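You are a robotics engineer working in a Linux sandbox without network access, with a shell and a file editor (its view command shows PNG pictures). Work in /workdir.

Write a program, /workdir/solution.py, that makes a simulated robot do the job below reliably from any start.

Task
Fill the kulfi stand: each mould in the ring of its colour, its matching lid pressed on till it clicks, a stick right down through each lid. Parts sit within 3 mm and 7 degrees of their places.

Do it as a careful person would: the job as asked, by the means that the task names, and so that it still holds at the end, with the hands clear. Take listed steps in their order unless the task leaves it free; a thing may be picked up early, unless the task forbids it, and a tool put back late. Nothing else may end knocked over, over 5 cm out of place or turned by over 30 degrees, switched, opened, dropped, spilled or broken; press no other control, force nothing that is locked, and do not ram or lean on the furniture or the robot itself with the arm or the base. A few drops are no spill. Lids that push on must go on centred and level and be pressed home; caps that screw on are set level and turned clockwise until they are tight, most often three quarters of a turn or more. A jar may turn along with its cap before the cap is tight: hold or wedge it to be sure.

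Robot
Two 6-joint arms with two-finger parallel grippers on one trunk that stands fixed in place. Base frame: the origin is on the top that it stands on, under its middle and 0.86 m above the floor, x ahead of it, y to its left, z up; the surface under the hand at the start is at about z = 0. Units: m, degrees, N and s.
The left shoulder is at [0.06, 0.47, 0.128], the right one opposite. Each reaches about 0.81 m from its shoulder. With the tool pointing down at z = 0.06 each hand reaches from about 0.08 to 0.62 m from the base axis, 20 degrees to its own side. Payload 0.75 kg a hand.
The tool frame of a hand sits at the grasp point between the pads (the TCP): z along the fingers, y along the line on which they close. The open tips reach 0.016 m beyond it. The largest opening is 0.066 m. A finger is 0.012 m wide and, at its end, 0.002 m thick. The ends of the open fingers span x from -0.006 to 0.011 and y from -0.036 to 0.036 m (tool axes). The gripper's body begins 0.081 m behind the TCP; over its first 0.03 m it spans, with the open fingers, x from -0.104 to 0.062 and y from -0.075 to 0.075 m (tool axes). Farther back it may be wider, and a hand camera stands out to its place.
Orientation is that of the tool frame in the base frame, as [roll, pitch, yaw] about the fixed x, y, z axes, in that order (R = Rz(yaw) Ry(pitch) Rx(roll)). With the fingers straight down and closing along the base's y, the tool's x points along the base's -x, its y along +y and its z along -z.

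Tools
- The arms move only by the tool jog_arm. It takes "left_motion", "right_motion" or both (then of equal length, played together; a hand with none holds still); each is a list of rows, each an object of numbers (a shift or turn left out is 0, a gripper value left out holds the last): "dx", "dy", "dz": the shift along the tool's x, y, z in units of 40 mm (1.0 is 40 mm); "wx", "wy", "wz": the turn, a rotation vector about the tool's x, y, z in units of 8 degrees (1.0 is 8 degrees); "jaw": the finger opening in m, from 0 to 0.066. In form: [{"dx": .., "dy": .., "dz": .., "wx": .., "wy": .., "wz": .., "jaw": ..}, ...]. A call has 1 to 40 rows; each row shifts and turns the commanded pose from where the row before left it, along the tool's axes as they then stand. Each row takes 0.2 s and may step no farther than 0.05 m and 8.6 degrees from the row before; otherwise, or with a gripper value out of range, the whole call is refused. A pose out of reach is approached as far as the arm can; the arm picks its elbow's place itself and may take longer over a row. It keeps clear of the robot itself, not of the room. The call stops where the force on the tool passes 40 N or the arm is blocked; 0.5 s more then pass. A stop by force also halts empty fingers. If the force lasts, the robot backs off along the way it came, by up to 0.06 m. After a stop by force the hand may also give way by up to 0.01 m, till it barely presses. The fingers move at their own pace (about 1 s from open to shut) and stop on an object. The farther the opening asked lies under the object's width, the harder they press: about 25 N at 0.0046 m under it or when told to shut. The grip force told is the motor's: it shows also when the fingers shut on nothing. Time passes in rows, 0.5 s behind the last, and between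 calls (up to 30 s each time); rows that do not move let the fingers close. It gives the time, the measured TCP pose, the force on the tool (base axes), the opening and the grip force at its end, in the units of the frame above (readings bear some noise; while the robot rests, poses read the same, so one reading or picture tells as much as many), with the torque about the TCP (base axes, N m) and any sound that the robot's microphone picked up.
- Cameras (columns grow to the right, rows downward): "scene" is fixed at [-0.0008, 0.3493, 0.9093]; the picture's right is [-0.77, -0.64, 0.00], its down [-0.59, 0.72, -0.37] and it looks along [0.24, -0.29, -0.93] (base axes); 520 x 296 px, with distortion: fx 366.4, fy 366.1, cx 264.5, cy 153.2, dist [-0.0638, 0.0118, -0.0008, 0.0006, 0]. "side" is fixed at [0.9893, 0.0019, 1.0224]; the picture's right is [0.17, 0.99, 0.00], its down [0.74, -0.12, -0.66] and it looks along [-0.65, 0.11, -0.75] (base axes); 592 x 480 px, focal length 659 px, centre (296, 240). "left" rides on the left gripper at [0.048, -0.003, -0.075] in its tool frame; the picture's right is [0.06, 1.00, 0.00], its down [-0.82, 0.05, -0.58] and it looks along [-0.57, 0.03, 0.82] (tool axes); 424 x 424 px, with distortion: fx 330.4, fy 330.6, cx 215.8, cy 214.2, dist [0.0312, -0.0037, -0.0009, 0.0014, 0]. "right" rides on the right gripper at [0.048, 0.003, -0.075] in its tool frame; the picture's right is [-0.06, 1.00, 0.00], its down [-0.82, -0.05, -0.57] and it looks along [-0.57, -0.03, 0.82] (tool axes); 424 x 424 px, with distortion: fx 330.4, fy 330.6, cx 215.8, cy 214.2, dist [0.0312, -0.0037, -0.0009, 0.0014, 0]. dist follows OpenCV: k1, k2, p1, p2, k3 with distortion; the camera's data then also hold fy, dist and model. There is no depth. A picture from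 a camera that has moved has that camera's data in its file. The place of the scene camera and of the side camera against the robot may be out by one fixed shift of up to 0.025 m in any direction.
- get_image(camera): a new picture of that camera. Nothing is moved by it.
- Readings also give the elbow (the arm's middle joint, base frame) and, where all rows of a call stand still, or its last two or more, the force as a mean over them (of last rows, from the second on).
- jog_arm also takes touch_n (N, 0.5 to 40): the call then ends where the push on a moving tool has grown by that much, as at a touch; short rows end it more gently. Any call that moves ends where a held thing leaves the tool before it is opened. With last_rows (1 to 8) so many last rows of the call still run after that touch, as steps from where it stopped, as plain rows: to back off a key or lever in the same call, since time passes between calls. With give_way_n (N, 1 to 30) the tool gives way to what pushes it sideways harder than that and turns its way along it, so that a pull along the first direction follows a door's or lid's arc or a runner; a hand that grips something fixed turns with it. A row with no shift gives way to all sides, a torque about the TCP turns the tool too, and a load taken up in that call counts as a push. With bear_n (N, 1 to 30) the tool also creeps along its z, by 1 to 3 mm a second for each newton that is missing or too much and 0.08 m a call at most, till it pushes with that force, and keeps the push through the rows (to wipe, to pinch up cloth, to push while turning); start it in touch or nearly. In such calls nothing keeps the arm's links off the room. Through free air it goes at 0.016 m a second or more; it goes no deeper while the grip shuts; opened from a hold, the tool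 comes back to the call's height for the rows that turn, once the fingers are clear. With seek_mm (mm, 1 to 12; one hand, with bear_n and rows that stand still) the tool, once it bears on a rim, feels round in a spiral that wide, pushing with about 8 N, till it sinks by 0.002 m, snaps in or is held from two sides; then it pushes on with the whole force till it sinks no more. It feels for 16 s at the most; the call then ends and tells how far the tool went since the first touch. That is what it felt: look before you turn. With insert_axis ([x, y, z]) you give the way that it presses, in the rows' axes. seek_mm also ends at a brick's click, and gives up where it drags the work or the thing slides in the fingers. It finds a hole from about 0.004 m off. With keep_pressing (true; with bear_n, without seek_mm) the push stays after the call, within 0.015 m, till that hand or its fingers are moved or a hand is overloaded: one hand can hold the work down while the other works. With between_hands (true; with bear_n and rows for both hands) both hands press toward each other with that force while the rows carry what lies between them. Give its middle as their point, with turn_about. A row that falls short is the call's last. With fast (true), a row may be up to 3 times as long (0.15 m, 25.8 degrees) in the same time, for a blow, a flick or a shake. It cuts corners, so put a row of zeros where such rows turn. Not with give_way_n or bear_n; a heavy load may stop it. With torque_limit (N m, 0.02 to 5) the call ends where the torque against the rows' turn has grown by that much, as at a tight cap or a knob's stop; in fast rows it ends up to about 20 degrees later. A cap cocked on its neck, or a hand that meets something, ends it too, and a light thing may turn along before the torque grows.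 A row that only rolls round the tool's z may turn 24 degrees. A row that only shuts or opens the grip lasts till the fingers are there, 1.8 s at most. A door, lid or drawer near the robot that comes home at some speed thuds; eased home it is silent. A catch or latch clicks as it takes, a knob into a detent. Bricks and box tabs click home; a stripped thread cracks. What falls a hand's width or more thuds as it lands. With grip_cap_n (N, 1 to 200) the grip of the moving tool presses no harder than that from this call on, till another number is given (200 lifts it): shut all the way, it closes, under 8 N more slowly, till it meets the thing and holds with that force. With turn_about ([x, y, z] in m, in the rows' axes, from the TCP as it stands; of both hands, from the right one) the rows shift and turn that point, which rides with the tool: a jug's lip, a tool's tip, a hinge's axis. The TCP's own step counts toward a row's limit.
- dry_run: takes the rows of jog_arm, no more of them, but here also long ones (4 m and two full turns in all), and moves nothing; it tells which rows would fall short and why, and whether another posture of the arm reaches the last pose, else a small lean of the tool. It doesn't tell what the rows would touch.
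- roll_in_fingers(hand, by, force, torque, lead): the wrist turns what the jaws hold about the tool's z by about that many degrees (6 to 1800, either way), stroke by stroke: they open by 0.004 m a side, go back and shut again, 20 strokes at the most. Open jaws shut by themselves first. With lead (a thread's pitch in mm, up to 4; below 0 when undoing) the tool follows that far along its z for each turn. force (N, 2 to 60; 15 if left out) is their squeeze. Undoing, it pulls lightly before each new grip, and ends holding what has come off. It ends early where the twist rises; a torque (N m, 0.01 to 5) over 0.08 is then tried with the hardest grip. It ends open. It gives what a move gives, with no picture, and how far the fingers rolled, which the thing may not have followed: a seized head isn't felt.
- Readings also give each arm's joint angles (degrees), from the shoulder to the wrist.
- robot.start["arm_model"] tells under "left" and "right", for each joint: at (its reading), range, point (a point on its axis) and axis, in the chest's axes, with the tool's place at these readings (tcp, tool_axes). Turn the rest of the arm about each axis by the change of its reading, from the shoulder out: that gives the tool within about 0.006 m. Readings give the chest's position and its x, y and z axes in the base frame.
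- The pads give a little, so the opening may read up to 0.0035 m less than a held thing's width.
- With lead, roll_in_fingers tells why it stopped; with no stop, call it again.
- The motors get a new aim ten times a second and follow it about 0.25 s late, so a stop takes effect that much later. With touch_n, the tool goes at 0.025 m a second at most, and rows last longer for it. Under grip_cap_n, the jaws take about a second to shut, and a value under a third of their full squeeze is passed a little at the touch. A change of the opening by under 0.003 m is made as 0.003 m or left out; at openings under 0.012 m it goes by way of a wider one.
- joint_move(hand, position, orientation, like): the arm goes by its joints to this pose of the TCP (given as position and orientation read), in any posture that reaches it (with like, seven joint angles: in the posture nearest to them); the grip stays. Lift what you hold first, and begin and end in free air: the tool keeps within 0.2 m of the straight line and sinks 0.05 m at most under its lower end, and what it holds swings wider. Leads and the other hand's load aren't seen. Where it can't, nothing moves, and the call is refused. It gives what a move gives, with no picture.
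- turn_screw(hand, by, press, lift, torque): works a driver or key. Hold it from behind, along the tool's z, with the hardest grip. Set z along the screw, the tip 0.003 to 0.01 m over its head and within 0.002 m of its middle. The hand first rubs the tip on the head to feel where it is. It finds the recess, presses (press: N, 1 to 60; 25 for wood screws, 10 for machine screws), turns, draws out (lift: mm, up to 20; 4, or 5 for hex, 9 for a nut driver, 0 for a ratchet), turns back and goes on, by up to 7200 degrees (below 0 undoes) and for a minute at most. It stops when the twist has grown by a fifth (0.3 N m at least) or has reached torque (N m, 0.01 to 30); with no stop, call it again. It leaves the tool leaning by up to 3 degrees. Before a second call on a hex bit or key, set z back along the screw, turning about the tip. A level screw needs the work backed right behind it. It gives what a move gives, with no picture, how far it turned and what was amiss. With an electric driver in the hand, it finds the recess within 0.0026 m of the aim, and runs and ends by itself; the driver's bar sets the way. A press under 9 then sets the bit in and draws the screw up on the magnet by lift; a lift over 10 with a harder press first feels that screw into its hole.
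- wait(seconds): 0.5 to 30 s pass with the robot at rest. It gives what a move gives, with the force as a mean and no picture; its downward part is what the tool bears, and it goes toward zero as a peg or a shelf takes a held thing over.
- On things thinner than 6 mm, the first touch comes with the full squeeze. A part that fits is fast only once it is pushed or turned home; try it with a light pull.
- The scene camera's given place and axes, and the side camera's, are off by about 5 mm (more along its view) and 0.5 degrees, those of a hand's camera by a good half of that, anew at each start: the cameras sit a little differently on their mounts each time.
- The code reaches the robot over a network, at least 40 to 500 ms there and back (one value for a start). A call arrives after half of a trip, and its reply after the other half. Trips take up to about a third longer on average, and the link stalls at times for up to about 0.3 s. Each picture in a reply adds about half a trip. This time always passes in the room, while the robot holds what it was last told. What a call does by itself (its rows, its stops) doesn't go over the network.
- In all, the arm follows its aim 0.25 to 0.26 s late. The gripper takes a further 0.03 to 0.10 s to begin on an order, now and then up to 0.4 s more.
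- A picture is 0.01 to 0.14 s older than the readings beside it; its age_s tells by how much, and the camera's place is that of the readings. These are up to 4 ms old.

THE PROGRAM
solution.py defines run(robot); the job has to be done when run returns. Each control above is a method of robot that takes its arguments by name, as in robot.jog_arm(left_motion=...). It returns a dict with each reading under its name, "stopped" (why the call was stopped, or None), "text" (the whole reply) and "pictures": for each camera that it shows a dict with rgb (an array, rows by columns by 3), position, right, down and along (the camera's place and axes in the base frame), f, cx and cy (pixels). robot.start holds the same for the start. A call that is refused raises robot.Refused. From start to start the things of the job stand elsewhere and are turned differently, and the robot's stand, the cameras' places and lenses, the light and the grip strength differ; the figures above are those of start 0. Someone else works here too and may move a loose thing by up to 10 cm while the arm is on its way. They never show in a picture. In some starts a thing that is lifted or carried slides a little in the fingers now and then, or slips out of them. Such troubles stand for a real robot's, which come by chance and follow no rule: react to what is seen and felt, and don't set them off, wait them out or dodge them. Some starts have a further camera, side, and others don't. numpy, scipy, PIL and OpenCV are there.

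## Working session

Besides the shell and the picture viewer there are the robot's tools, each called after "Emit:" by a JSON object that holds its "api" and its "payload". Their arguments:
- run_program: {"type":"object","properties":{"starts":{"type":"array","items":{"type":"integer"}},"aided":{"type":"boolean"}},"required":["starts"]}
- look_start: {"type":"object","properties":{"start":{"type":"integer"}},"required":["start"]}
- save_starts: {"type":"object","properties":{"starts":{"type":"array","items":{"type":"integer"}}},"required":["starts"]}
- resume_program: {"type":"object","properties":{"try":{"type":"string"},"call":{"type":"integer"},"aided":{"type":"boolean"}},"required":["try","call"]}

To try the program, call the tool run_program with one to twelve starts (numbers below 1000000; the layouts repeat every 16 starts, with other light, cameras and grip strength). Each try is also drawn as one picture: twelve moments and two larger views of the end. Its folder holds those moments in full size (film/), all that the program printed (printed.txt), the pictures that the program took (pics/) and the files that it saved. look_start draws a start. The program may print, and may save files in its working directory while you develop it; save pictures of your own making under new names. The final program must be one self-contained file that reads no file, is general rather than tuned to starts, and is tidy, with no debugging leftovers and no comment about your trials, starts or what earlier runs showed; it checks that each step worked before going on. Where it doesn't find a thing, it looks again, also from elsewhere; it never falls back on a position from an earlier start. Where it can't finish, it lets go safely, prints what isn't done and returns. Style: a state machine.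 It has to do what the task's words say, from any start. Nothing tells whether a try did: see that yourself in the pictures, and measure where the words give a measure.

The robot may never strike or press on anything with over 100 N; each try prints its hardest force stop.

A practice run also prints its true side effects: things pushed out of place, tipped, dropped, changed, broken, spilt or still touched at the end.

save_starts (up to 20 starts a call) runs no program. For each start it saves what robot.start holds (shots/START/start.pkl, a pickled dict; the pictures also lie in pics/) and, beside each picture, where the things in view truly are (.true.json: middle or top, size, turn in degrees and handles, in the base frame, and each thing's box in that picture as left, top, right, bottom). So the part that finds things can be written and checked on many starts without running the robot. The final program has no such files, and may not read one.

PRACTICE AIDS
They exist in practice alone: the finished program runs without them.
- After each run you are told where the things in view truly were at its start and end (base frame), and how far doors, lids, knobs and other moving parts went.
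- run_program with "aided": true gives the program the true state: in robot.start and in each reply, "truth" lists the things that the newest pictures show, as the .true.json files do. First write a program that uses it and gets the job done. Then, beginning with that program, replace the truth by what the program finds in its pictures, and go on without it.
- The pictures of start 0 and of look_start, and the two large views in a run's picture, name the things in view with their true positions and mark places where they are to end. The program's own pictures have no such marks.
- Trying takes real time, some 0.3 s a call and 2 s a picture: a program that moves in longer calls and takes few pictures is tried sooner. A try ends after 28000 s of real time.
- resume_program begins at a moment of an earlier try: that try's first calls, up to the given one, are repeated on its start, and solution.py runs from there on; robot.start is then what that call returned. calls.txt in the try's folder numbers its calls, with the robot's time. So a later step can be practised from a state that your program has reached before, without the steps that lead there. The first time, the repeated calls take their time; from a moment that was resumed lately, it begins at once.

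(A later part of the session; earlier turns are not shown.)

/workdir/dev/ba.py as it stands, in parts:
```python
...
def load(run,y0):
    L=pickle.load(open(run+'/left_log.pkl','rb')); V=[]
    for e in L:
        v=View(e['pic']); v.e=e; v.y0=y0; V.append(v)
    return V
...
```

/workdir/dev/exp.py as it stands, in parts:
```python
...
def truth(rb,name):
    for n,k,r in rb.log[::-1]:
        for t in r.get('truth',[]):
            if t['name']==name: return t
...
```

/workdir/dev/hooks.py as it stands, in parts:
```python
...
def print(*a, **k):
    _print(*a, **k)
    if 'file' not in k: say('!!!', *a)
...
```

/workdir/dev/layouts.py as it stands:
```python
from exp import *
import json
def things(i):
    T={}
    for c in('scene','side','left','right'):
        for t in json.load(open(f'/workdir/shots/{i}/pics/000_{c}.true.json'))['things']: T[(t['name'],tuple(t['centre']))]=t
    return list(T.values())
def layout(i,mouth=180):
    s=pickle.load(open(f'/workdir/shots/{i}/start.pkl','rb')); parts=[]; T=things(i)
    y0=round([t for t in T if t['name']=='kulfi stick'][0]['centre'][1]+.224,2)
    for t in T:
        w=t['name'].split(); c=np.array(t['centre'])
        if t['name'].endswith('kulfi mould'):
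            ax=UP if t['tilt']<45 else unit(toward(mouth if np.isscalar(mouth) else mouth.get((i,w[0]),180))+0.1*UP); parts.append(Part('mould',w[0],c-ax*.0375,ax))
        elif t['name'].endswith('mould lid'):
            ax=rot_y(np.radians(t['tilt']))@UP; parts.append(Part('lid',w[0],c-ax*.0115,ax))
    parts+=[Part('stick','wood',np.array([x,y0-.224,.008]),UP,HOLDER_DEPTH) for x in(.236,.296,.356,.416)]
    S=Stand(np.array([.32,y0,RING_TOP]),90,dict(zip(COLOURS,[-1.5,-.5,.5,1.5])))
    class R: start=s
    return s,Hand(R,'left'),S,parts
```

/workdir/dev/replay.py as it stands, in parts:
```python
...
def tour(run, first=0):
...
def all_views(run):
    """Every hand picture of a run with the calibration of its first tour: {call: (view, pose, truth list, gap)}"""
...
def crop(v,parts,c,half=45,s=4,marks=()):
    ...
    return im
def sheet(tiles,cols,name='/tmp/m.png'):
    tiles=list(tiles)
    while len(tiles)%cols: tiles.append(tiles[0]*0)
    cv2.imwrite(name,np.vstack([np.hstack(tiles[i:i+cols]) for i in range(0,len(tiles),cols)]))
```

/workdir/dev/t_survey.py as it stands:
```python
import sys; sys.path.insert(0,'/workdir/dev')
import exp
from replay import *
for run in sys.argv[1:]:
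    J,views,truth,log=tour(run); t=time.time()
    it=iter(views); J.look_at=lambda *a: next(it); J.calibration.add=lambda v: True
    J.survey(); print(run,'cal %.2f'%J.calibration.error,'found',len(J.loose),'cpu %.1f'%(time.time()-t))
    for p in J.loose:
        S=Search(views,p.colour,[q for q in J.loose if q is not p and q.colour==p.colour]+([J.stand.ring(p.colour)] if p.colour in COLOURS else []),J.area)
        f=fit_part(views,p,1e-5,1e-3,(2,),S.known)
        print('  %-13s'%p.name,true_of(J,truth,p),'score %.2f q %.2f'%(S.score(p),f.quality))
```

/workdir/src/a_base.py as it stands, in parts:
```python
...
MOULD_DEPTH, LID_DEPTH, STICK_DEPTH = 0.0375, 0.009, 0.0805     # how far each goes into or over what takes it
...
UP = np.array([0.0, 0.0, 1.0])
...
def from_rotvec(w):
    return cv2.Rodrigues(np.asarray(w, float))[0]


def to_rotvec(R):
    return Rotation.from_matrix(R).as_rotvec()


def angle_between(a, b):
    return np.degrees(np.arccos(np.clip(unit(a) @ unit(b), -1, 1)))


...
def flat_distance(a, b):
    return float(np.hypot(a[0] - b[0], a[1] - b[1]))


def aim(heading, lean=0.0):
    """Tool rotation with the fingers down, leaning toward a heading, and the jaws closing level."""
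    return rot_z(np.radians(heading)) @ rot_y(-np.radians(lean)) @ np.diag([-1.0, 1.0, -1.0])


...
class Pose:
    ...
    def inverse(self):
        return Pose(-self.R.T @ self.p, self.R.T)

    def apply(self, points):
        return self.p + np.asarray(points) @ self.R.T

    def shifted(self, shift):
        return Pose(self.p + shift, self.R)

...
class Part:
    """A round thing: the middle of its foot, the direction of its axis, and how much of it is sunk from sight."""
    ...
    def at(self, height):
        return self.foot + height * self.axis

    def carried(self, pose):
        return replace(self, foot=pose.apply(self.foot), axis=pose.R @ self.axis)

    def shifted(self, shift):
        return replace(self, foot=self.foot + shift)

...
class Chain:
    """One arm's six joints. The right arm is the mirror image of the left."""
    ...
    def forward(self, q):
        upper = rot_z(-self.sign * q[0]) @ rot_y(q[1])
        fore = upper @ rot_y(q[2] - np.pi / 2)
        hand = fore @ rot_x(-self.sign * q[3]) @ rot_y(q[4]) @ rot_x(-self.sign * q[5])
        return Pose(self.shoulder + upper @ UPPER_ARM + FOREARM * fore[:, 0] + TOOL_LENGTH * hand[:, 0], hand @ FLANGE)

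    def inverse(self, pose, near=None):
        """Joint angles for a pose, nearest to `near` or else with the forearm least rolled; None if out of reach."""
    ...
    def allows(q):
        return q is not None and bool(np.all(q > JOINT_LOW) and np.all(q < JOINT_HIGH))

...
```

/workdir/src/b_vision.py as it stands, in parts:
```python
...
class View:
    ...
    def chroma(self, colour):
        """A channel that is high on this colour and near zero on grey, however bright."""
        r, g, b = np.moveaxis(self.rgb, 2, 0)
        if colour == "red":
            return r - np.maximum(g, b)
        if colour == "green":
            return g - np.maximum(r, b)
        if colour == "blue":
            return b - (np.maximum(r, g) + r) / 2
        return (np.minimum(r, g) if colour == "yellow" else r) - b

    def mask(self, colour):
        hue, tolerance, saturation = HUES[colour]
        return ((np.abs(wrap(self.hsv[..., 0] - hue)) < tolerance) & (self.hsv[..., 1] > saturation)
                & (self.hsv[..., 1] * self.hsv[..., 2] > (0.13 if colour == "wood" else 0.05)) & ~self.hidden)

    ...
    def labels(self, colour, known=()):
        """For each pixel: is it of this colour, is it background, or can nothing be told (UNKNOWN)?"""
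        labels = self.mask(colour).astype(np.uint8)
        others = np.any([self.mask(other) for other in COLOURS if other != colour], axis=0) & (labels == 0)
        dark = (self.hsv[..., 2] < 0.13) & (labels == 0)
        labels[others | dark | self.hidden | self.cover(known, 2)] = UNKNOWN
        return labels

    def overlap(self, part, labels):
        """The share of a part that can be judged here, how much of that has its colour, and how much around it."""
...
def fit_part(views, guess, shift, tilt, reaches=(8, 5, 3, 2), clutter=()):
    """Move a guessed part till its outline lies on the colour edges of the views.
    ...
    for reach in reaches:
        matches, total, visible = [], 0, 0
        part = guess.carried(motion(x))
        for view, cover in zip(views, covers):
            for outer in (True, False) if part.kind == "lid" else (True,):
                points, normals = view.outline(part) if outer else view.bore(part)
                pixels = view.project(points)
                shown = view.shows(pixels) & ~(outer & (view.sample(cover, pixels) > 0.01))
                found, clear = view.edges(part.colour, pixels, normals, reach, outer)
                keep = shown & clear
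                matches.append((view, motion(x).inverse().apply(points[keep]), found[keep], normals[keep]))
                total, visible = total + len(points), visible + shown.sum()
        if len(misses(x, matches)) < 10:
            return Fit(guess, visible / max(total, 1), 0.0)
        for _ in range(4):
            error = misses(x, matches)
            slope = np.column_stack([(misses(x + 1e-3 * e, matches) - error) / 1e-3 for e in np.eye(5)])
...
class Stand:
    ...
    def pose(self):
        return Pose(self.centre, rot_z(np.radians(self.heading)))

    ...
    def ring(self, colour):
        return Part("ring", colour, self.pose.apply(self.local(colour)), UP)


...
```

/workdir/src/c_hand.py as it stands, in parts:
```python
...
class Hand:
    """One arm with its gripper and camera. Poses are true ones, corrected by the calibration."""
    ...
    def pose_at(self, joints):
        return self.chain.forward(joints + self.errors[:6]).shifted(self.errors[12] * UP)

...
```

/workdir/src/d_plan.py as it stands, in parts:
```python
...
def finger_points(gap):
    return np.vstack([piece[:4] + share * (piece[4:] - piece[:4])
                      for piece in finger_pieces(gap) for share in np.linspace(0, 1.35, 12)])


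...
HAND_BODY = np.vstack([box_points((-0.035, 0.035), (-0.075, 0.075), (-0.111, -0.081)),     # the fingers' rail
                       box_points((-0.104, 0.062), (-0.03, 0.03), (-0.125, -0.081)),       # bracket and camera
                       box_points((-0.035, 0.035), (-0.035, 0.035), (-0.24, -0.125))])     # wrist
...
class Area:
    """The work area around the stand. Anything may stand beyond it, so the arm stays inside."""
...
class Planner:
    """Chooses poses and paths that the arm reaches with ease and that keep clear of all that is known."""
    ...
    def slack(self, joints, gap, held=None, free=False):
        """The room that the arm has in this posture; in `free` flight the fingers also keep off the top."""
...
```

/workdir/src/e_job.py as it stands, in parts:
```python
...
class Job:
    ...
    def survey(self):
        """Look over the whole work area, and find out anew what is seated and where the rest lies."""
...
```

```bash
cd /workdir && for s in 0 1 2; do echo "== $s"; grep -E '^ *[0-9]+ +[0-9]+ (APPROACH|SURVEY|PRESS|RECOVER|!!!)|heard' runs/011_start$s/log.txt | sed -E "s/^ *([0-9]+) +[0-9]+ +/\1 /; s/[(',)]//g; s/# jog_arm //; s/stops so far.*//" | cut -c1-48 | tr '\n' ';' | cut -c1-2300; echo; done
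```

```text
== 0
1 SURVEY None 0;19 APPROACH mould red 1;42 APPROACH mould green 1;64 APPROACH mould blue 1;83 APPROACH mould yellow 1;86 !!! grip: the arm fell short;86 RECOVER mould yellow 1;88 SURVEY mould yellow 1;106 APPROACH mould yellow 2;109 !!! grip: the arm fell short;109 RECOVER mould yellow 2;111 SURVEY mould yellow 2;129 APPROACH mould yellow 3;133 !!! grip: the arm fell short;133 RECOVER mould yellow 3;135 SURVEY mould yellow 3;153 APPROACH mould yellow 4;156 !!! grip: the arm fell short;156 RECOVER mould yellow 4;158 SURVEY mould yellow 4;176 APPROACH mould yellow 5;179 !!! grip: the arm fell short;179 RECOVER mould yellow 5;181 SURVEY mould yellow 5;199 APPROACH mould yellow 6;203 !!! grip: the arm fell short;203 RECOVER mould yellow 6;205 SURVEY mould yellow 6;223 APPROACH lid red 1;243 PRESS lid red 1;248 {heard: snap};252 APPROACH lid green 1;281 PRESS lid green 1;288 {heard: snap};292 APPROACH lid blue 1;316 PRESS lid blue 1;327 {heard: snap};331 APPROACH stick red 1;355 SURVEY stick red 1;373 APPROACH stick red 2;395 SURVEY stick red 2;413 APPROACH stick green 1;439 APPROACH stick blue 1;465 APPROACH stick red 3;487 {heard: thud};490 SURVEY stick red 3;509 APPROACH stick red 4;518 !!! grip: the stick is not between the finge;518 RECOVER stick red 4;520 SURVEY stick red 4;538 APPROACH stick red 5;546 !!! grip: the stick is not between the finge;546 RECOVER stick red 5;548 SURVEY stick red 5;566 APPROACH stick red 6;575 !!! grip: stopped in row 1 left hand: the fo;575 RECOVER stick red 6;577 SURVEY stick red 6;596 !!! Not done: the mould at the yellow ring t;

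== 1
1 SURVEY None 0;19 APPROACH mould red 1;40 APPROACH mould yellow 1;61 APPROACH mould green 1;80 APPROACH mould blue 1;101 APPROACH lid red 1;127 PRESS lid red 1;136 {heard: snap};140 APPROACH lid yellow 1;158 PRESS lid yellow 1;165 {heard: snap};169 APPROACH lid green 1;194 PRESS lid green 1;198 {heard: snap};202 APPROACH lid blue 1;221 PRESS lid blue 1;227 {heard: snap};231 APPROACH stick red 1;253 SURVEY stick red 1;271 APPROACH stick red 2;291 {heard: thud};293 SURVEY stick red 2;311 APPROACH stick yellow 1;333 SURVEY stick yellow 1;352 APPROACH stick yellow 2;374 {heard: thud};377 SURVEY stick yellow 2;395 APPROACH stick green 1;420 SURVEY stick green 1;438 APPROACH stick green 2;457 {stopped: stopped in row 9 left hand: the he;457 !!! set_down: stopped in row 9 left hand: th;457 RECOVER stick green 2;458 {heard: thud};459 SURVEY stick green 3;477 APPROACH stick blue 1;499 {heard: thud};502 SURVEY stick blue 1;521 APPROACH stick blue 2;549 APPROACH stick red 3;570 !!! set_down: stopped in row 14 left hand: t;570 RECOVER stick red 3;571 {heard: thud ;572 SURVEY stick red 4;590 SURVEY stick red 6;608 APPROACH stick yellow 5;608 !!! approach: the stick cannot be reached;608 RECOVER stick yellow 5;610 SURVEY stick yellow 5;628 APPROACH stick yellow 6;628 !!! approach: the stick cannot be reached;628 RECOVER stick yellow 6;630 SURVEY stick yellow 6;648 SURVEY stick yellow 6;667 !!! Not done: the stick at the green ring th;

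== 2
1 SURVEY None 0;19 APPROACH mould red 1;37 APPROACH mould yellow 1;55 APPROACH mould blue 1;75 APPROACH mould green 1;97 APPROACH lid red 1;116 PRESS lid red 1;127 {heard: snap};131 APPROACH lid yellow 1;153 PRESS lid yellow 1;161 {heard: snap};165 APPROACH lid green 1;192 PRESS lid green 1;200 {heard: snap};204 APPROACH lid blue 1;230 PRESS lid blue 1;236 {heard: snap};240 APPROACH stick red 1;266 SURVEY stick red 1;284 APPROACH stick red 2;299 !!! set_down: stopped in row 13 left hand: t;299 RECOVER stick red 2;300 {heard: thud thud ;301 SURVEY stick red 3;319 APPROACH stick yellow 1;344 SURVEY stick yellow 1;362 APPROACH stick yellow 2;387 {heard: thud ;389 SURVEY stick yellow 2;407 APPROACH stick green 1;407 !!! approach: the stick cannot be reached;407 RECOVER stick green 1;409 SURVEY stick green 1;427 SURVEY stick green 3;445 APPROACH stick green 4;445 !!! approach: the stick cannot be reached;445 RECOVER stick green 4;447 SURVEY stick green 4;465 APPROACH stick blue 3;465 !!! approach: the stick cannot be reached;465 RECOVER stick blue 3;467 SURVEY stick blue 3;485 APPROACH stick blue 4;487 SURVEY stick blue 4;505 APPROACH stick red 6;505 !!! approach: the stick cannot be reached;505 RECOVER stick red 6;507 SURVEY stick red 6;525 APPROACH stick yellow 5;525 !!! approach: the stick cannot be reached;525 RECOVER stick yellow 5;527 SURVEY stick yellow 5;545 APPROACH stick yellow 6;547 SURVEY stick yellow 6;565 APPROACH stick green 5;565 !!! approach: the stick cannot be reached;565 RECOVER stick green 5;567 SURVEY stick green 5;585 APPROACH stick green 6;585 !!! approach: the stick cannot be reached;585 RECOVER stick green 6;587 SURVEY stick green 6;605 APPROACH stick blue 5;607 SURVEY stick blue 5;625 APPROACH stick blue 6;625 !!! approach: the stick cannot be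 reached;625 RECOVER stick blue 6;627 SURVEY stick blue 6;646 !!! Not done: the stick at the blue ring the;
```

```bash
cd /workdir && cp solution.py /tmp/solution_dev.py && cat > solution.py <<'P'
import sys; sys.path.insert(0,'/workdir/dev')
from exp import *
def run(robot):
    H=Hand(robot,'left'); out=[]; f=open('log.txt','w'); rng=np.random.default_rng(1)
    def rows(path):
        last=H.chain.forward(H.aimed); R=[]
        for q in path:
            p=H.chain.forward(q); s=last.inverse()@p; last=p
            R.append(dict(zip(("dx","dy","dz","wx","wy","wz"),np.append(s.p/.04,np.degrees(to_rotvec(s.R))/8).tolist())))
        return R
    n=0
    while n<420:
        p=np.array([rng.uniform(0.04,0.2),rng.uniform(-0.05,0.42),rng.uniform(0.02,0.09)])
        P=Pose(p,aim(rng.choice([0,180])+rng.uniform(-40,40),rng.uniform(-60,60)))
        if P.R[0,2]<-0.3: continue
        q=H.chain.inverse(P); up=H.chain.inverse(P.shifted([0.03,0,0.15]))
        if not Chain.allows(q) or not Chain.allows(up) or abs(q[4])<.2 or q[4]*up[4]<0: continue
        path=[H.joints+(up-H.joints)*s for s in np.linspace(0,1,13)[1:]]+[up+(q-up)*s for s in (.33,.66,1)]
        try: r=robot.dry_run(left_motion=rows(path))
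        except robot.Refused as e: print('refused',e,file=f); continue
        finally: n+=1
        out.append((q,{k:v for k,v in r.items() if k!='pictures'}))
        if n<12: print(r['text'],file=f)
    pickle.dump(out,open('probe.pkl','wb'))
P

```

```text
(no output)
```

Emit:
{"api": "run_program", "payload": {"starts": [0], "aided": true}}

```text
start 0: the program ran to its end; ended at 25 s after 420 calls; force stops 0; side effects: none; picture: runs/012_start0/film.png
truly, at the start (base frame, m): red kulfi mould middle [0.213, 0.127, 0.046], turned -23.0 degrees; kulfi stick middle [0.236, -0.025, 0.062], turned -90.0 degrees; yellow kulfi mould middle [0.133, 0.318, 0.018], turned -113.0 degrees; kulfi stick middle [0.296, -0.024, 0.062], turned -90.0 degrees; green kulfi mould middle [0.22, 0.065, 0.046], turned -90.0 degrees; kulfi stick middle [0.356, -0.024, 0.062], turned -90.0 degrees; blue kulfi mould middle [0.184, 0.227, 0.046], turned 148.0 degrees; kulfi stick middle [0.416, -0.024, 0.062], turned -90.0 degrees; red mould lid middle [0.38, 0.39, 0.02], turned 38.0 degrees; yellow mould lid middle [0.481, 0.098, 0.018], turned -116.0 degrees; green mould lid middle [0.265, 0.415, 0.02], turned -90.0 degrees; blue mould lid middle [0.396, 0.267, 0.02], turned -85.0 degrees; coconut scraper crank middle [0.46, -0.177, 0.11], turned to 0.0 degrees (shut 0.0, open 360.0); grey parts board middle [0.325, 0.2, 0.024], turned -90.0 degrees; kulfi stand middle [0.32, 0.2, 0.032], turned -90.0 degrees; lime press lever middle [0.655, 0.38, 0.307], turned to 100.0 degrees (shut 0.0, open 100.0)
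truly, at the end (base frame, m): red kulfi mould middle [0.213, 0.127, 0.046], turned -23.0 degrees; kulfi stick middle [0.236, -0.025, 0.062], turned -90.0 degrees; yellow kulfi mould middle [0.133, 0.318, 0.018], turned -113.0 degrees; kulfi stick middle [0.296, -0.024, 0.062], turned -90.0 degrees; green kulfi mould middle [0.22, 0.065, 0.046], turned -90.0 degrees; kulfi stick middle [0.356, -0.024, 0.062], turned -90.0 degrees; blue kulfi mould middle [0.184, 0.227, 0.046], turned 148.0 degrees; kulfi stick middle [0.416, -0.024, 0.062], turned -90.0 degrees; red mould lid middle [0.38, 0.39, 0.02], turned 38.0 degrees; yellow mould lid middle [0.481, 0.098, 0.018], turned -116.0 degrees; green mould lid middle [0.265, 0.415, 0.02], turned -90.0 degrees; blue mould lid middle [0.396, 0.267, 0.02], turned -85.0 degrees; coconut scraper crank middle [0.46, -0.177, 0.11], turned to 0.0 degrees (shut 0.0, open 360.0); grey parts board middle [0.325, 0.2, 0.024], turned -90.0 degrees; kulfi stand middle [0.32, 0.2, 0.032], turned -90.0 degrees; lime press lever middle [0.655, 0.38, 0.307], turned to 100.0 degrees (shut 0.0, open 100.0)
truly, parts that move: coconut scraper crank turns from 0 (shut) to 360 (open) degrees: 0 at the start, 0 to 0 on the way, 0 at the end; lime press lever turns from 0 (shut) to 100 (open) degrees: 100 at the start, 100 to 100 on the way, 100 at the end
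```

View /workdir/start0/pics/000_side.png

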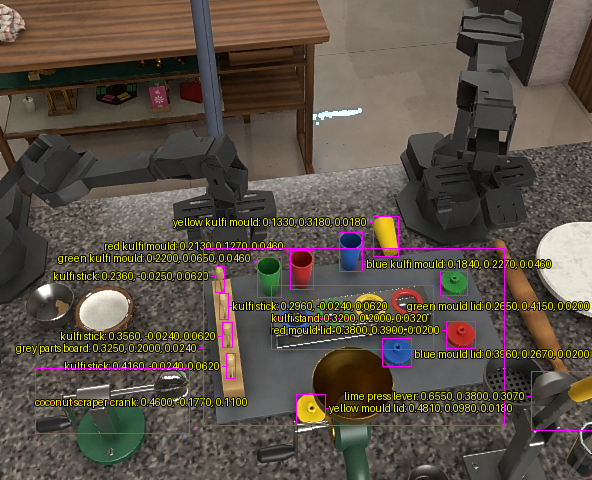

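```bash
cd /workdir && head -12 runs/012_start0/log.txt | cut -c1-330; cat > /tmp/t9.py <<'P'
import sys,re; sys.path.insert(0,'/workdir/dev')
from layouts import *
s,H,S,parts=layout(0); Pl=Planner(H,Area(S),[])
out=pickle.load(open('/workdir/runs/012_start0/probe.pkl','rb'))
print(Counter(k for q,r in out for k in r))
rows=[]
for q,r in out:
    t=r.get('left hand would fall short',''); m=re.search(r'row 15: ([^;]*); short by ([0-9.]+)',t)
    P=H.pose_at(q); rows.append((bool(m),m and m.group(1)[:40],m and float(m.group(2)),Pl.slack(q,.066),P,q))
print(Counter(r[1] for r in rows))
for bad,why,d,sl,P,q in sorted(rows,key=lambda r:r[4].p[1]):
    if bad and sl>0.004: print(why[-12:],d,'slack %.0f'%(sl*1e3),P.p*1000,'z',P.R[:,2],'x',P.R[:,0],np.degrees(q).round())
print('ok with negative slack',sum(1 for r in rows if not r[0] and r[3]<0), 'ok',sum(not r[0] for r in rows))
P
python3 /tmp/t9.py
```

```text
left hand would fall short: row 14, 15 (row 14: the arm would meet the robot's body; short by 0.022 m and 0.0 degrees; no clear posture reaches the last pose from here)
left hand would fall short: row 14, 15 (row 14: the arm would meet the robot's body; short by 0.021 m and 0.0 degrees; no clear posture reaches the last pose from here)
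every row is in reach
every row is in reach
left hand would fall short: row 15 (row 15: the arm would meet the robot's body; short by 0.026 m and 0.0 degrees; no clear posture reaches the last pose from here)
every row is in reach
every row is in reach
every row is in reach
every row is in reach
left hand would fall short: row 14, 15 (row 14: the arm would meet the robot's body; short by 0.018 m and 0.0 degrees; no clear posture reaches the last pose from here)
every row is in reach
Counter({'stopped': 420, 'text': 420, 'truth': 420, 'every row is in reach': 255, 'left hand would fall short': 165})
Counter({None: 371, "the arm would meet the robot's body": 49})
robot's body 0.004 slack 25 [ 51.73 289.2   27.78] z [ 0.43 -0.12 -0.9 ] x [ 0.86 -0.24  0.44] [121. -14. 153. -32.  53. -52.]
robot's body 0.009 slack 12 [ 80.83 300.67  45.13] z [ 0.35 -0.06 -0.93] x [ 0.92 -0.17  0.35] [107. -23. 154. -25.  55. -67.]
robot's body 0.018 slack 19 [ 64.89 308.86  39.67] z [ 0.77  0.08 -0.63] x [-0.63 -0.07 -0.77] [130.   3. 146. -34.  75. 158.]
robot's body 0.011 slack 24 [186.07 312.44  28.3 ] z [ 0.71  0.11 -0.7 ] x [-0.69 -0.1  -0.71] [ 95.  -5. 156. -55.  58. 147.]
robot's body 0.029 slack 4 [ 47.92 313.53  35.26] z [ 0.8  -0.01 -0.6 ] x [-0.6   0.01 -0.8 ] [138.   6. 146. -34.  75. 161.]
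robot's body 0.02 slack 11 [171.71 337.35  32.05] z [ 0.71  0.25 -0.66] x [-0.63 -0.22 -0.75] [ 99.  -3. 155. -47.  65. 153.]
robot's body 0.03 slack 10 [ 48.55 344.28  71.92] z [ 0.68  0.52 -0.51] x [0.41 0.31 0.86] [123.   7. 137. -17.  93. -11.]
robot's body 0.028 slack 4 [130.   358.84  33.81] z [-0.19  0.12 -0.98] x [-0.83  0.51  0.22] [ 51. -21. 153.   5.  60.  17.]
robot's body 0.005 slack 23 [188.74 360.54  29.49] z [-0.16 -0.04 -0.99] x [-0.96 -0.24  0.16] [ 32. -17. 150.   8.  54.  41.]
robot's body 0.012 slack 4 [170.04 384.27  66.51] z [-0.13  0.01 -0.99] x [-0.99  0.08  0.13] [ 33. -30. 150.   4.  66.  27.]
ok with negative slack 102 ok 371
```

```bash
cd /workdir && cat > /tmp/t10.py <<'P'
import sys,re; sys.path.insert(0,'/workdir/dev')
from layouts import *
s,H,S,parts=layout(0); Pl=Planner(H,Area(S),[])
out=pickle.load(open('/workdir/runs/012_start0/probe.pkl','rb'))
D=[]
for q,r in out:
    t=r.get('left hand would fall short',''); bad=bool(re.match(r'row [0-9, ]*15 ',t)) or '15 (' in t
    D.append((q,H.pose_at(q),bad,t))
print(sum(d[2] for d in D),Counter(re.sub(r'[0-9.]+','',d[3].split('(')[-1])[:50] for d in D))
import matplotlib; matplotlib.use('Agg'); import matplotlib.pyplot as plt
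fig,ax=plt.subplots(2,3,figsize=(16,10)); sh=H.chain.shoulder
for a,t in zip(ax[0],(0,0.1,0.2)):
    for q,P,bad,_ in D:
        p=P.p-t*P.R[:,2]; a.plot(p[0],p[1],'r.' if bad else 'g.')
    a.plot(*sh[:2],'k+'); a.set_aspect(1); a.set_title(str(t)); a.grid()
for q,P,bad,_ in D:
    c='r.' if bad else 'g.'; B=P.apply(HAND_BODY); m=P.p-0.1*P.R[:,2]
    if P.p[1]>0.2:
        ax[1,0].plot(np.degrees(q[2]),np.degrees(q[4]),c); ax[1,1].plot(np.hypot(*(B-sh)[:,:2].T).min(),flat_distance(m,sh),c); ax[1,2].plot(flat_distance(m,sh),m[2],c)
for a in ax[1]: a.grid()
plt.tight_layout(); plt.savefig('/tmp/m.png',dpi=80)
P
python3 /tmp/t10.py
```

```text
161 Counter({'': 255, "row : the arm would meet the robot's body; short b": 114, 'row : the arm would meet the other arm; short by  ': 51})Traceback (most recent call last):
  File "/tmp/t10.py", line 10, in <module>
    import matplotlib; matplotlib.use('Agg'); import matplotlib.pyplot as plt
    ^^^^^^^^^^^^^^^^^
ModuleNotFoundError: No module named 'matplotlib'
```

View /tmp/m.png

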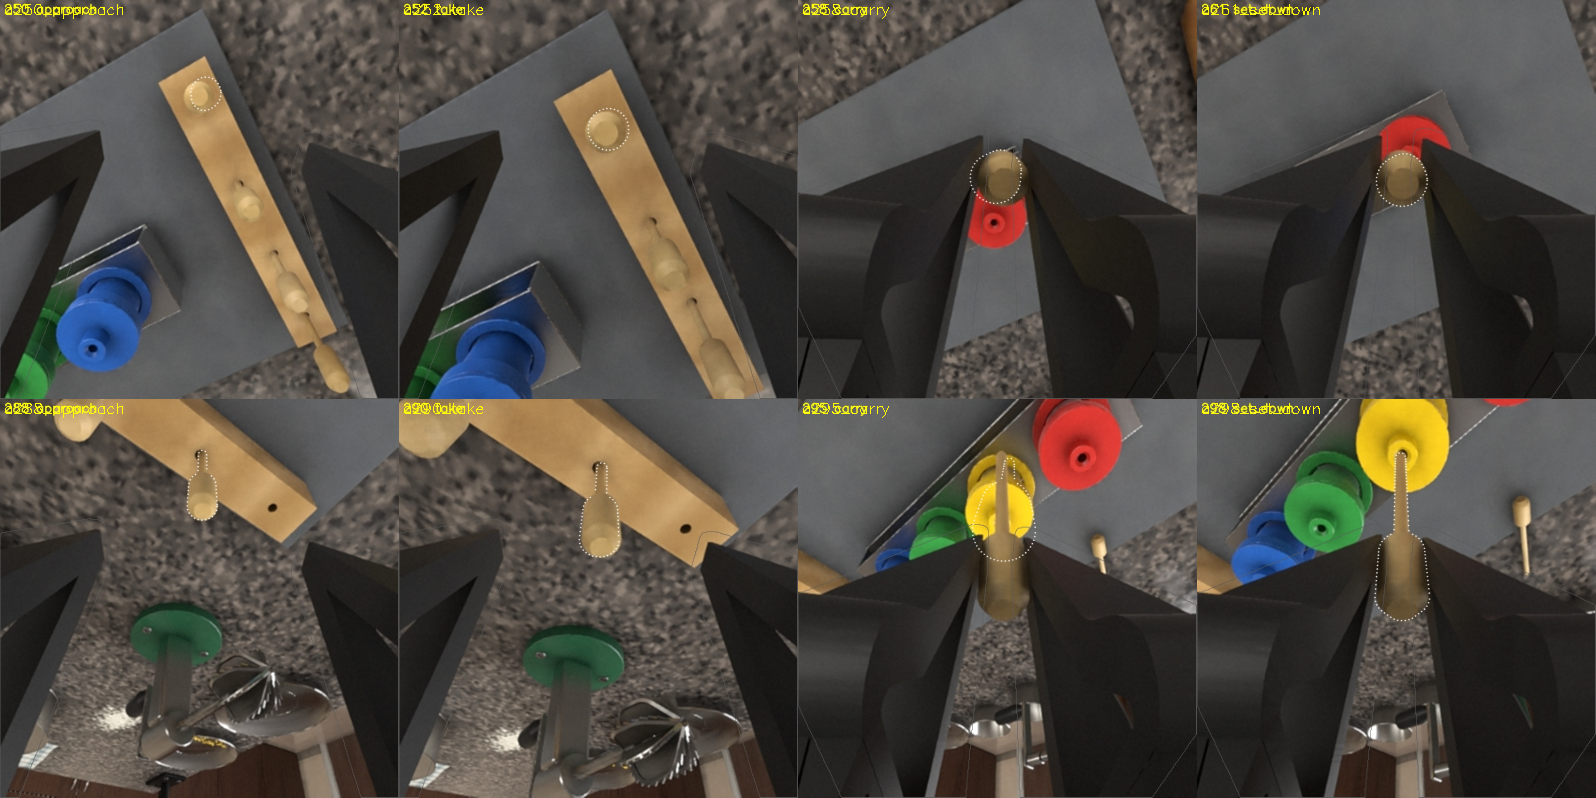

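```bash
cd /workdir && cat > /tmp/t10.py <<'P'
import sys,re; sys.path.insert(0,'/workdir/dev')
from layouts import *
from scipy.optimize import differential_evolution
s,H,S,parts=layout(0); Pl=Planner(H,Area(S),[])
out=pickle.load(open('/workdir/runs/012_start0/probe.pkl','rb'))
D=[]
for q,r in out:
    t=r.get('left hand would fall short','')
    if 'other arm' in t: continue
    D.append((q,H.pose_at(q),'15 (' in t,t))
sh=H.chain.shoulder
for name,sel in(('base',[d for d in D if d[1].p[1]>0.2]),('mast',[d for d in D if d[1].p[1]<=0.2])):
    y=np.array([d[2] for d in sel]); print(name,len(y),y.sum())
    if name=='mast':
        print([(round(Pl.slack(d[0],.066)*1e3),(d[1].p*1e3).round().tolist()) for d in sel if d[2]])
        continue
    def best(f,tag):
        o=np.argsort(f); e=[(y[o[:k]]==0).sum()+(y[o[k:]]==1).sum() for k in range(len(f))]; k=int(np.argmin(e)); return e[k],tag,round(float(f[o[k]]),4),'max bad %.3f'%f[y].max()
    R=[]
    for t in(0,.03,.06,.09,.12,.15,.2):
        R.append(best(np.array([flat_distance(d[1].p-t*d[1].R[:,2],sh) for d in sel]),f'flat axis {t}'))
        for z in(0.05,.09,.128): R.append(best(np.array([np.linalg.norm(d[1].p-t*d[1].R[:,2]-sh*[1,1,0]-[0,0,z]) for d in sel]),f'dist axis {t} z{z}'))
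    R.append(best(np.array([np.hypot(*(d[1].apply(HAND_BODY)-sh)[:,:2].T).min() for d in sel]),'body flat'))
    R.append(best(np.array([np.hypot(*(d[1].apply(np.vstack([HAND_BODY[HAND_BODY[:,2]>-.13],finger_points(.066)]))-sh)[:,:2].T).min() for d in sel]),'body+fingers flat'))
    R.append(best(np.array([-d[0][2] for d in sel]),'elbow'))
    for r in sorted(R)[:6]: print(r)
    P=np.array([d[1].p for d in sel]); Rm=np.array([d[1].R for d in sel])
    def margin(x):
        m=[]
        for k in range(3):
            for sgn in(1,-1):
                c=P+Rm@(x[4*k:4*k+3]*[1,sgn,1]); v=c-sh*[1,1,0]; v[:,2]-=np.clip(v[:,2],0,x[12]); m.append(np.linalg.norm(v,axis=1)-x[4*k+3])
        return np.min(m,0)
    def loss(x): return np.log1p(np.exp(np.clip(np.where(y,1,-1)*margin(x)/.003,-30,30))).sum()
    r=differential_evolution(loss,[(-.1,.1),(0,.08),(-.2,.02),(.05,.22)]*3+[(0,.25)],seed=1,maxiter=250,popsize=12,tol=1e-4,polish=False)
    print(r.x*1000,r.fun,((margin(r.x)<0)!=y).sum())
P
time python3 /tmp/t10.py
```

```text
base 202 82
(np.int64(10), 'dist axis 0.06 z0.05', 0.1753, 'max bad 0.185')
(np.int64(11), 'dist axis 0.09 z0.05', 0.184, 'max bad 0.200')
(np.int64(12), 'dist axis 0.03 z0.05', 0.1579, 'max bad 0.195')
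(np.int64(13), 'dist axis 0.09 z0.09', 0.1666, 'max bad 0.190')
(np.int64(13), 'dist axis 0.12 z0.09', 0.1801, 'max bad 0.215')
(np.int64(14), 'dist axis 0.06 z0.09', 0.1722, 'max bad 0.185')
[  42.69   64.58  -47.27  122.82   -1.91   24.93  -31.97  155.07  -20.66   11.15 -194.    196.62   13.32] 12.811428678116737 6
mast 167 32
[(-33, [81.0, -16.0, 38.0]), (-9, [60.0, 55.0, 59.0]), (-33, [84.0, 13.0, 23.0]), (-25, [48.0, 49.0, 30.0]), (-30, [44.0, 29.0, 72.0]), (-12, [97.0, 51.0, 32.0]), (-31, [41.0, 50.0, 73.0]), (-21, [102.0, 29.0, 25.0]), (-20, [96.0, 40.0, 87.0]), (-26, [110.0, 83.0, 28.0]), (-40, [106.0, -34.0, 33.0]), (-32, [123.0, 69.0, 40.0]), (-27, [81.0, 57.0, 89.0]), (-2, [137.0, 69.0, 59.0]), (-24, [56.0, 118.0, 35.0]), (-35, [42.0, 46.0, 62.0]), (-35, [89.0, 32.0, 53.0]), (-40, [113.0, -11.0, 21.0]), (-31, [88.0, 76.0, 36.0]), (-35, [63.0, -37.0, 88.0]), (-32, [103.0, -7.0, 36.0]), (-31, [80.0, 47.0, 46.0]), (-32, [72.0, -33.0, 21.0]), (-35, [137.0, 33.0, 72.0]), (-20, [57.0, 7.0, 27.0]), (-40, [90.0, -37.0, 27.0]), (-33, [88.0, 38.0, 77.0]), (-35, [98.0, 118.0, 37.0]), (-39, [85.0, 57.0, 31.0]), (-28, [53.0, 40.0, 33.0]), (-34, [44.0, 25.0, 58.0]), (-36, [40.0, 42.0, 49.0])]
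real	0m8.236s
user	0m8.122s
sys	0m0.084s
```

```bash
cd /workdir
python3 - <<'P'
s=open('src/b_vision.py').read()
s=s.replace('''        """A channel that is high on this colour and near zero on grey, however bright."""''','''        """A channel that is high on this colour, and near zero on grey and on the other colours."""''')
old=s[s.index('        if colour == "red":\n'):s.index('    def mask(self')]
new='''        measures = {"red": [r - g, r - b], "green": [g - r, g - b], "blue": [b - r, b - (r + g) / 2],
                    "yellow": [r - b, g - b], "wood": [r - b, 1.7 * (g - b), 2.2 * b - 0.66 * r]}
        return np.maximum(np.min(measures[colour], axis=0), 0)

'''
s=s.replace(old,new)
open('src/b_vision.py','w').write(s)
P
cat > /tmp/t11.py <<'P'
import sys,re; sys.path.insert(0,'/workdir/dev')
from replay import *
tiles=[]
for run in('011_start12','011_start0','011_start1'):
  J,V,log=all_views(run); st=None
  marks={}
  for l in open(f'/workdir/runs/{run}/log.txt'):
    m=re.match(r" *(\d+) +\d+ (CARRY|SET_DOWN|CHECK) \('stick', '(\w+)",l)
    if m: marks[min(n for n in V if n>int(m[1]))]=(m[2],m[3])
  for n,(state,c) in marks.items():
    v=V[n]; ts=[t for k,t in v.truth.items() if 'kulfi stick' in k]
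    if not ts: continue
    ref=v.pose.p if state!='CHECK' else J.stand.ring(c).foot
    t=min(ts,key=lambda t:np.linalg.norm(t['centre']-ref)); P=Part('stick','wood',np.array(t['centre'])+J.off-[0,0,.054],UP,STICK_DEPTH*(state=='CHECK'))
    side=angle_between(P.foot-v.camera.p,P.at(.096)-v.camera.p)
    if t['tilt']>8 or (state!='CHECK' and side<8): continue
    f=fit_part([v],P,.002,3,(12,8,5,3,2))
    print(run,n,state,'side %.0f'%side,(f.part.middle-P.middle)*1000,'tilt %.1f/%d'%(f.part.tilt,t['tilt']),'seen %.2f q %.2f'%(f.seen,f.quality),np.array(v.overlap(f.part,v.labels('wood'))))
    if len(tiles)<10: tiles.append(cv2.resize(crop(v,[(f.part,(255,255,255))],f.part.at(.075 if state!='CHECK' else .09),int(105 if state!='CHECK' else 50),4),(320,320),interpolation=cv2.INTER_AREA))
sheet(tiles,5)
P
python3 /tmp/t11.py
```

```text
011_start12 295 CARRY side 21 [2.22 0.1  0.83] tilt 1.7/1 seen 0.56 q 0.96 [0.66 0.99 0.64]
011_start12 298 SET_DOWN side 21 [1.36 0.13 0.94] tilt 1.6/1 seen 0.55 q 0.85 [0.65 0.97 0.04]
011_start12 310 CHECK side 13 [ 0.3  -0.04 -0.19] tilt 0.9/0 seen 1.00 q 0.86 [0.99 0.99 0.19]
011_start12 339 CARRY side 17 [ 1.04  0.6  -0.57] tilt 0.7/1 seen 0.55 q 0.77 [0.65 0.95 0.57]
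011_start12 353 CHECK side 13 [ 0.12 -0.3  -0.37] tilt 0.8/0 seen 1.00 q 0.84 [1.   0.99 0.2 ]
011_start12 380 CARRY side 15 [0.83 0.94 1.72] tilt 1.0/1 seen 0.49 q 0.95 [0.63 0.93 0.  ]
011_start12 399 CHECK side 10 [ 0.21  0.08 -0.73] tilt 0.8/0 seen 1.00 q 0.79 [0.99 0.99 0.26]
011_start12 408 CARRY side 10 [ 0.42 -0.34  0.98] tilt 0.9/1 seen 0.56 q 0.99 [0.69 0.73 0.  ]
011_start12 411 SET_DOWN side 12 [0.67 0.42 0.18] tilt 0.8/0 seen 1.00 q 0.45 [0.75 0.97 0.71]
011_start12 427 CHECK side 12 [0. 0. 0.] tilt 0.0/0 seen 0.00 q 0.00 [0. 0. 0.]
011_start12 437 CARRY side 18 [0.65 0.28 0.93] tilt 0.5/1 seen 0.54 q 0.93 [0.67 0.9  0.02]
011_start12 440 SET_DOWN side 18 [ 1.12 -0.08  1.34] tilt 0.5/2 seen 0.54 q 0.94 [0.67 0.86 0.02]
011_start12 448 CHECK side 13 [ 0.28 -0.52  0.45] tilt 1.1/0 seen 1.00 q 1.00 [0.98 0.89 0.  ]
011_start0 340 CARRY side 24 [-1.14 -0.24  2.52] tilt 1.7/1 seen 0.57 q 1.00 [0.68 0.9  0.  ]
011_start0 343 SET_DOWN side 23 [0.01 0.3  2.79] tilt 1.1/1 seen 0.58 q 0.99 [0.68 0.92 0.  ]
011_start0 355 CHECK side 13 [-0.92 -0.81  0.89] tilt 5.8/7 seen 1.00 q 0.98 [0.99 0.91 0.  ]
011_start0 382 CARRY side 21 [ 0.44 -0.75  1.37] tilt 2.1/2 seen 0.54 q 0.97 [0.66 0.94 0.14]
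011_start0 395 CHECK side 13 [-0.53 -0.59  1.31] tilt 5.4/7 seen 1.00 q 0.94 [1.   0.93 0.21]
011_start0 424 CARRY side 17 [ 0.45 -0.42  2.05] tilt 1.4/1 seen 0.51 q 0.99 [0.64 0.88 0.  ]
011_start0 427 SET_DOWN side 11 [0. 0. 0.] tilt 0.0/7 seen 0.00 q 0.00 [0. 0. 0.]
011_start0 450 CARRY side 14 [ 2.02 -1.39  0.61] tilt 1.1/1 seen 0.50 q 1.00 [0.64 0.93 0.  ]
011_start0 453 SET_DOWN side 13 [0. 0. 0.] tilt 0.0/7 seen 0.00 q 0.00 [0. 0. 0.]
011_start1 253 CHECK side 13 [ 2.46 -0.01  1.16] tilt 2.4/0 seen 1.00 q 1.00 [0.98 0.88 0.  ]
011_start1 281 CARRY side 20 [4.24 0.91 3.39] tilt 0.8/1 seen 0.55 q 0.97 [0.67 0.87 0.1 ]
011_start1 320 CARRY side 19 [ 2.53 -1.8   2.78] tilt 0.5/1 seen 0.62 q 0.98 [0.66 0.7  0.  ]
011_start1 363 CARRY side 18 [ 2.52  0.37 -0.38] tilt 1.3/1 seen 0.54 q 0.86 [0.68 0.95 0.57]
011_start1 404 CARRY side 11 [-2.09  0.73  1.86] tilt 2.8/3 seen 0.51 q 0.94 [0.65 0.9  0.  ]
011_start1 448 CARRY side 26 [-1.03 -1.79  3.04] tilt 0.6/3 seen 0.67 q 0.93 [0.74 0.63 0.03]
011_start1 488 CARRY side 14 [-0.9  -0.27  0.79] tilt 1.2/2 seen 0.59 q 0.90 [0.7  0.74 0.02]
011_start1 491 SET_DOWN side 9 [0. 0. 0.] tilt 0.0/2 seen 0.00 q 0.00 [0. 0. 0.]
011_start1 502 CHECK side 13 [-1.69  1.    0.95] tilt 1.8/2 seen 1.00 q 0.90 [1.   1.   0.08]
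011_start1 532 CARRY side 16 [-0.27 -0.38 -0.01] tilt 0.3/1 seen 0.51 q 0.84 [0.65 0.94 0.2 ]
011_start1 561 CARRY side 23 [ 2.92 -1.37  3.93] tilt 0.2/2 seen 0.60 q 0.99 [0.66 0.62 0.  ]
```

View /tmp/m.png

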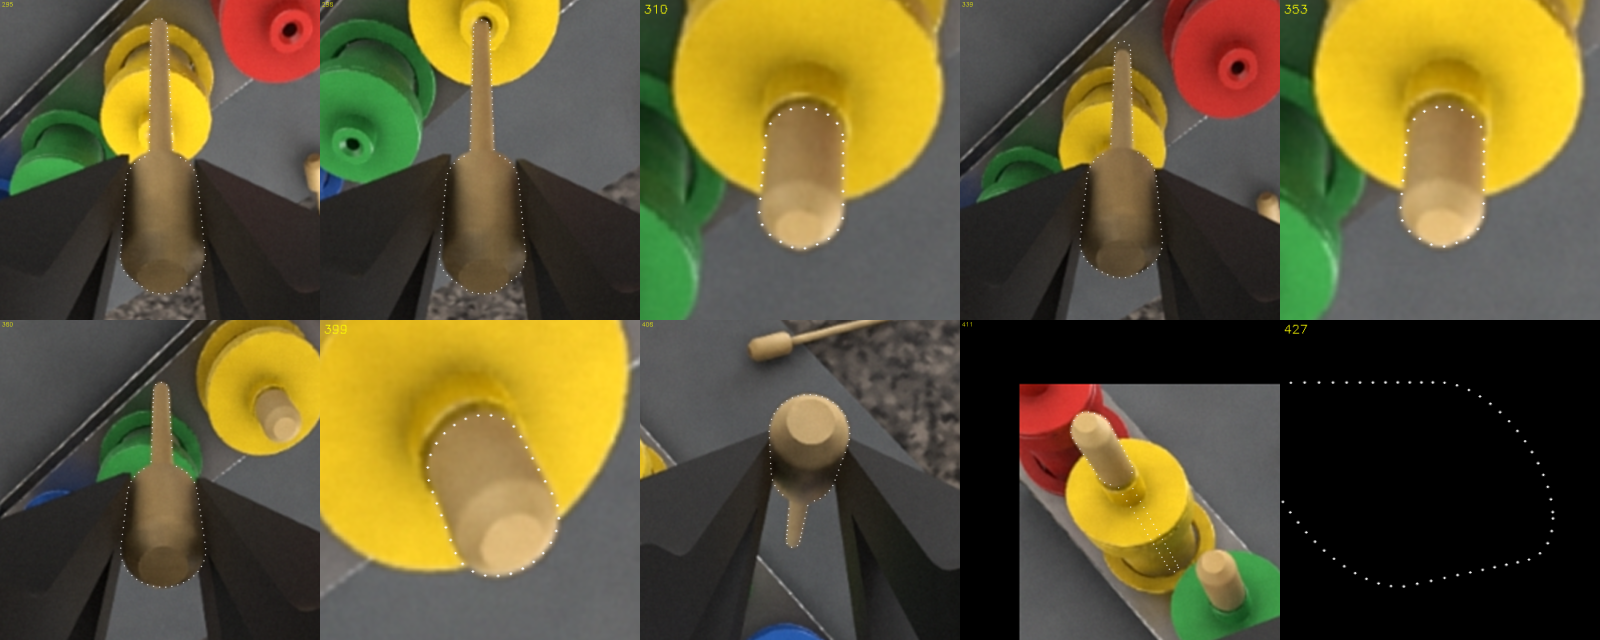

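```bash
cd /workdir && sed -i 's/found, clear = view.edges(part.colour, pixels, normals, reach, outer)/found, clear = view.edges(part.colour, pixels, normals, reach, outer and part.kind != "stick")/' src/b_vision.py && cat > /tmp/t12.py <<'P'
import sys,re; sys.path.insert(0,'/workdir/dev')
from replay import *
tiles=[]
for run in('011_start12','011_start0','011_start1','011_start2'):
  J,V,log=all_views(run); st=None
  marks={}
  for l in open(f'/workdir/runs/{run}/log.txt'):
    m=re.match(r" *(\d+) +\d+ (CARRY|SET_DOWN) \('stick', '(\w+)",l)
    if m: marks[min(n for n in V if n>int(m[1]))]=(m[2],m[3])
  for n,(state,c) in marks.items():
    v=V[n]; ts=[t for k,t in v.truth.items() if 'kulfi stick' in k and np.linalg.norm(t['centre']-v.pose.p)<.06]
    if not ts: continue
    t=ts[0]; P=Part('stick','wood',np.array(t['centre'])+J.off-[0,0,.054],UP)
    side=angle_between(P.foot-v.camera.p,P.at(.096)-v.camera.p)
    if t['tilt']>8 or side<8: continue
    res=[]
    for sw in(-9,-4,0,4,9):
        R=from_rotvec(v.pose.R[:,1]*np.radians(sw)); k=P.at(.096); G=P.carried(Pose(k-R@k,R))
        f=fit_part([v],G,.003,8,(30,20,12,8,5,3,2)); res.append(f)
    b=res[2].part
    print(run[4:],n,state[:3],'side %.0f'%side,'tilt %.1f/%d'%(b.tilt,t['tilt']),'tip diff',' '.join('%.1f(%.2f)'%(flat_distance(f.part.foot,b.foot)*1e3,f.quality) for f in res))
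    tiles.append(cv2.resize(crop(v,[(b,(255,255,255))],b.foot,20,8),(160,160),interpolation=cv2.INTER_AREA))
sheet(tiles,9)
P
python3 /tmp/t12.py
```

```text
start12 295 CAR side 21 tilt 1.8/1 tip diff 1.2(0.95) 0.6(0.96) 0.0(0.97) 0.1(0.97) 7.1(0.73)
start12 298 SET side 21 tilt 1.8/1 tip diff 2.2(0.88) 0.6(0.86) 0.0(0.87) 0.2(0.88) 0.3(0.86)
start12 339 CAR side 17 tilt 1.5/1 tip diff 0.2(1.00) 0.1(1.00) 0.0(1.00) 4.7(0.81) 5.0(0.77)
start12 380 CAR side 15 tilt 1.0/1 tip diff 0.1(1.00) 0.1(1.00) 0.0(1.00) 0.1(1.00) 14.7(0.22)
start12 408 CAR side 10 tilt 0.9/1 tip diff 0.2(1.00) 0.1(0.99) 0.0(1.00) 0.1(0.99) 0.3(1.00)
start12 437 CAR side 18 tilt 0.7/1 tip diff 0.4(1.00) 0.3(0.99) 0.0(0.99) 0.4(0.95) 0.8(0.94)
start12 440 SET side 18 tilt 0.1/2 tip diff 25.3(0.53) 0.2(1.00) 0.0(0.99) 0.3(0.96) 0.7(0.94)
start0 340 CAR side 24 tilt 1.9/1 tip diff 0.3(0.97) 0.1(0.99) 0.0(0.99) 0.1(1.00) 0.1(1.00)
start0 343 SET side 23 tilt 1.3/1 tip diff 0.2(1.00) 0.0(1.00) 0.0(1.00) 0.0(1.00) 0.1(1.00)
start0 382 CAR side 21 tilt 2.3/2 tip diff 0.7(0.97) 0.2(0.96) 0.0(0.97) 0.2(0.97) 0.4(1.00)
start0 424 CAR side 17 tilt 1.4/1 tip diff 0.1(1.00) 0.1(1.00) 0.0(1.00) 0.1(1.00) 6.4(0.76)
start0 450 CAR side 14 tilt 1.1/1 tip diff 0.1(1.00) 0.1(1.00) 0.0(1.00) 0.0(1.00) 0.1(1.00)
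start1 281 CAR side 20 tilt 0.9/1 tip diff 0.2(0.97) 0.0(0.99) 0.0(0.99) 0.1(0.99) 10.5(0.73)
start1 320 CAR side 19 tilt 0.6/1 tip diff 0.2(0.98) 0.1(0.98) 0.0(0.99) 0.1(0.99) 0.3(0.98)
start1 363 CAR side 18 tilt 1.7/1 tip diff 0.2(1.00) 0.1(1.00) 0.0(1.00) 0.1(1.00) 3.4(0.88)
start1 404 CAR side 11 tilt 2.8/3 tip diff 0.1(1.00) 0.1(1.00) 0.0(1.00) 0.1(0.99) 0.1(0.99)
start1 448 CAR side 26 tilt 0.5/3 tip diff 0.3(0.97) 0.1(0.97) 0.0(0.97) 0.1(0.97) 0.4(0.99)
start1 488 CAR side 14 tilt 1.1/2 tip diff 0.2(1.00) 0.1(0.98) 0.0(1.00) 0.3(0.94) 0.5(0.94)
start1 532 CAR side 16 tilt 0.4/1 tip diff 0.2(0.84) 0.1(0.85) 0.0(0.86) 0.1(0.85) 0.2(0.84)
start1 561 CAR side 23 tilt 0.3/2 tip diff 0.2(1.00) 0.1(1.00) 0.0(1.00) 0.1(0.99) 0.2(1.00)
start2 293 CAR side 20 tilt 2.5/2 tip diff 0.7(0.93) 0.3(0.93) 0.0(0.95) 0.2(0.96) 0.3(0.96)
start2 330 CAR side 14 tilt 1.7/1 tip diff 0.3(0.95) 0.1(0.94) 0.0(0.94) 0.1(0.95) 0.4(0.93)
start2 371 CAR side 17 tilt 1.6/1 tip diff 0.6(0.98) 0.2(0.99) 0.0(1.00) 6.4(0.80) 7.0(0.75)
```

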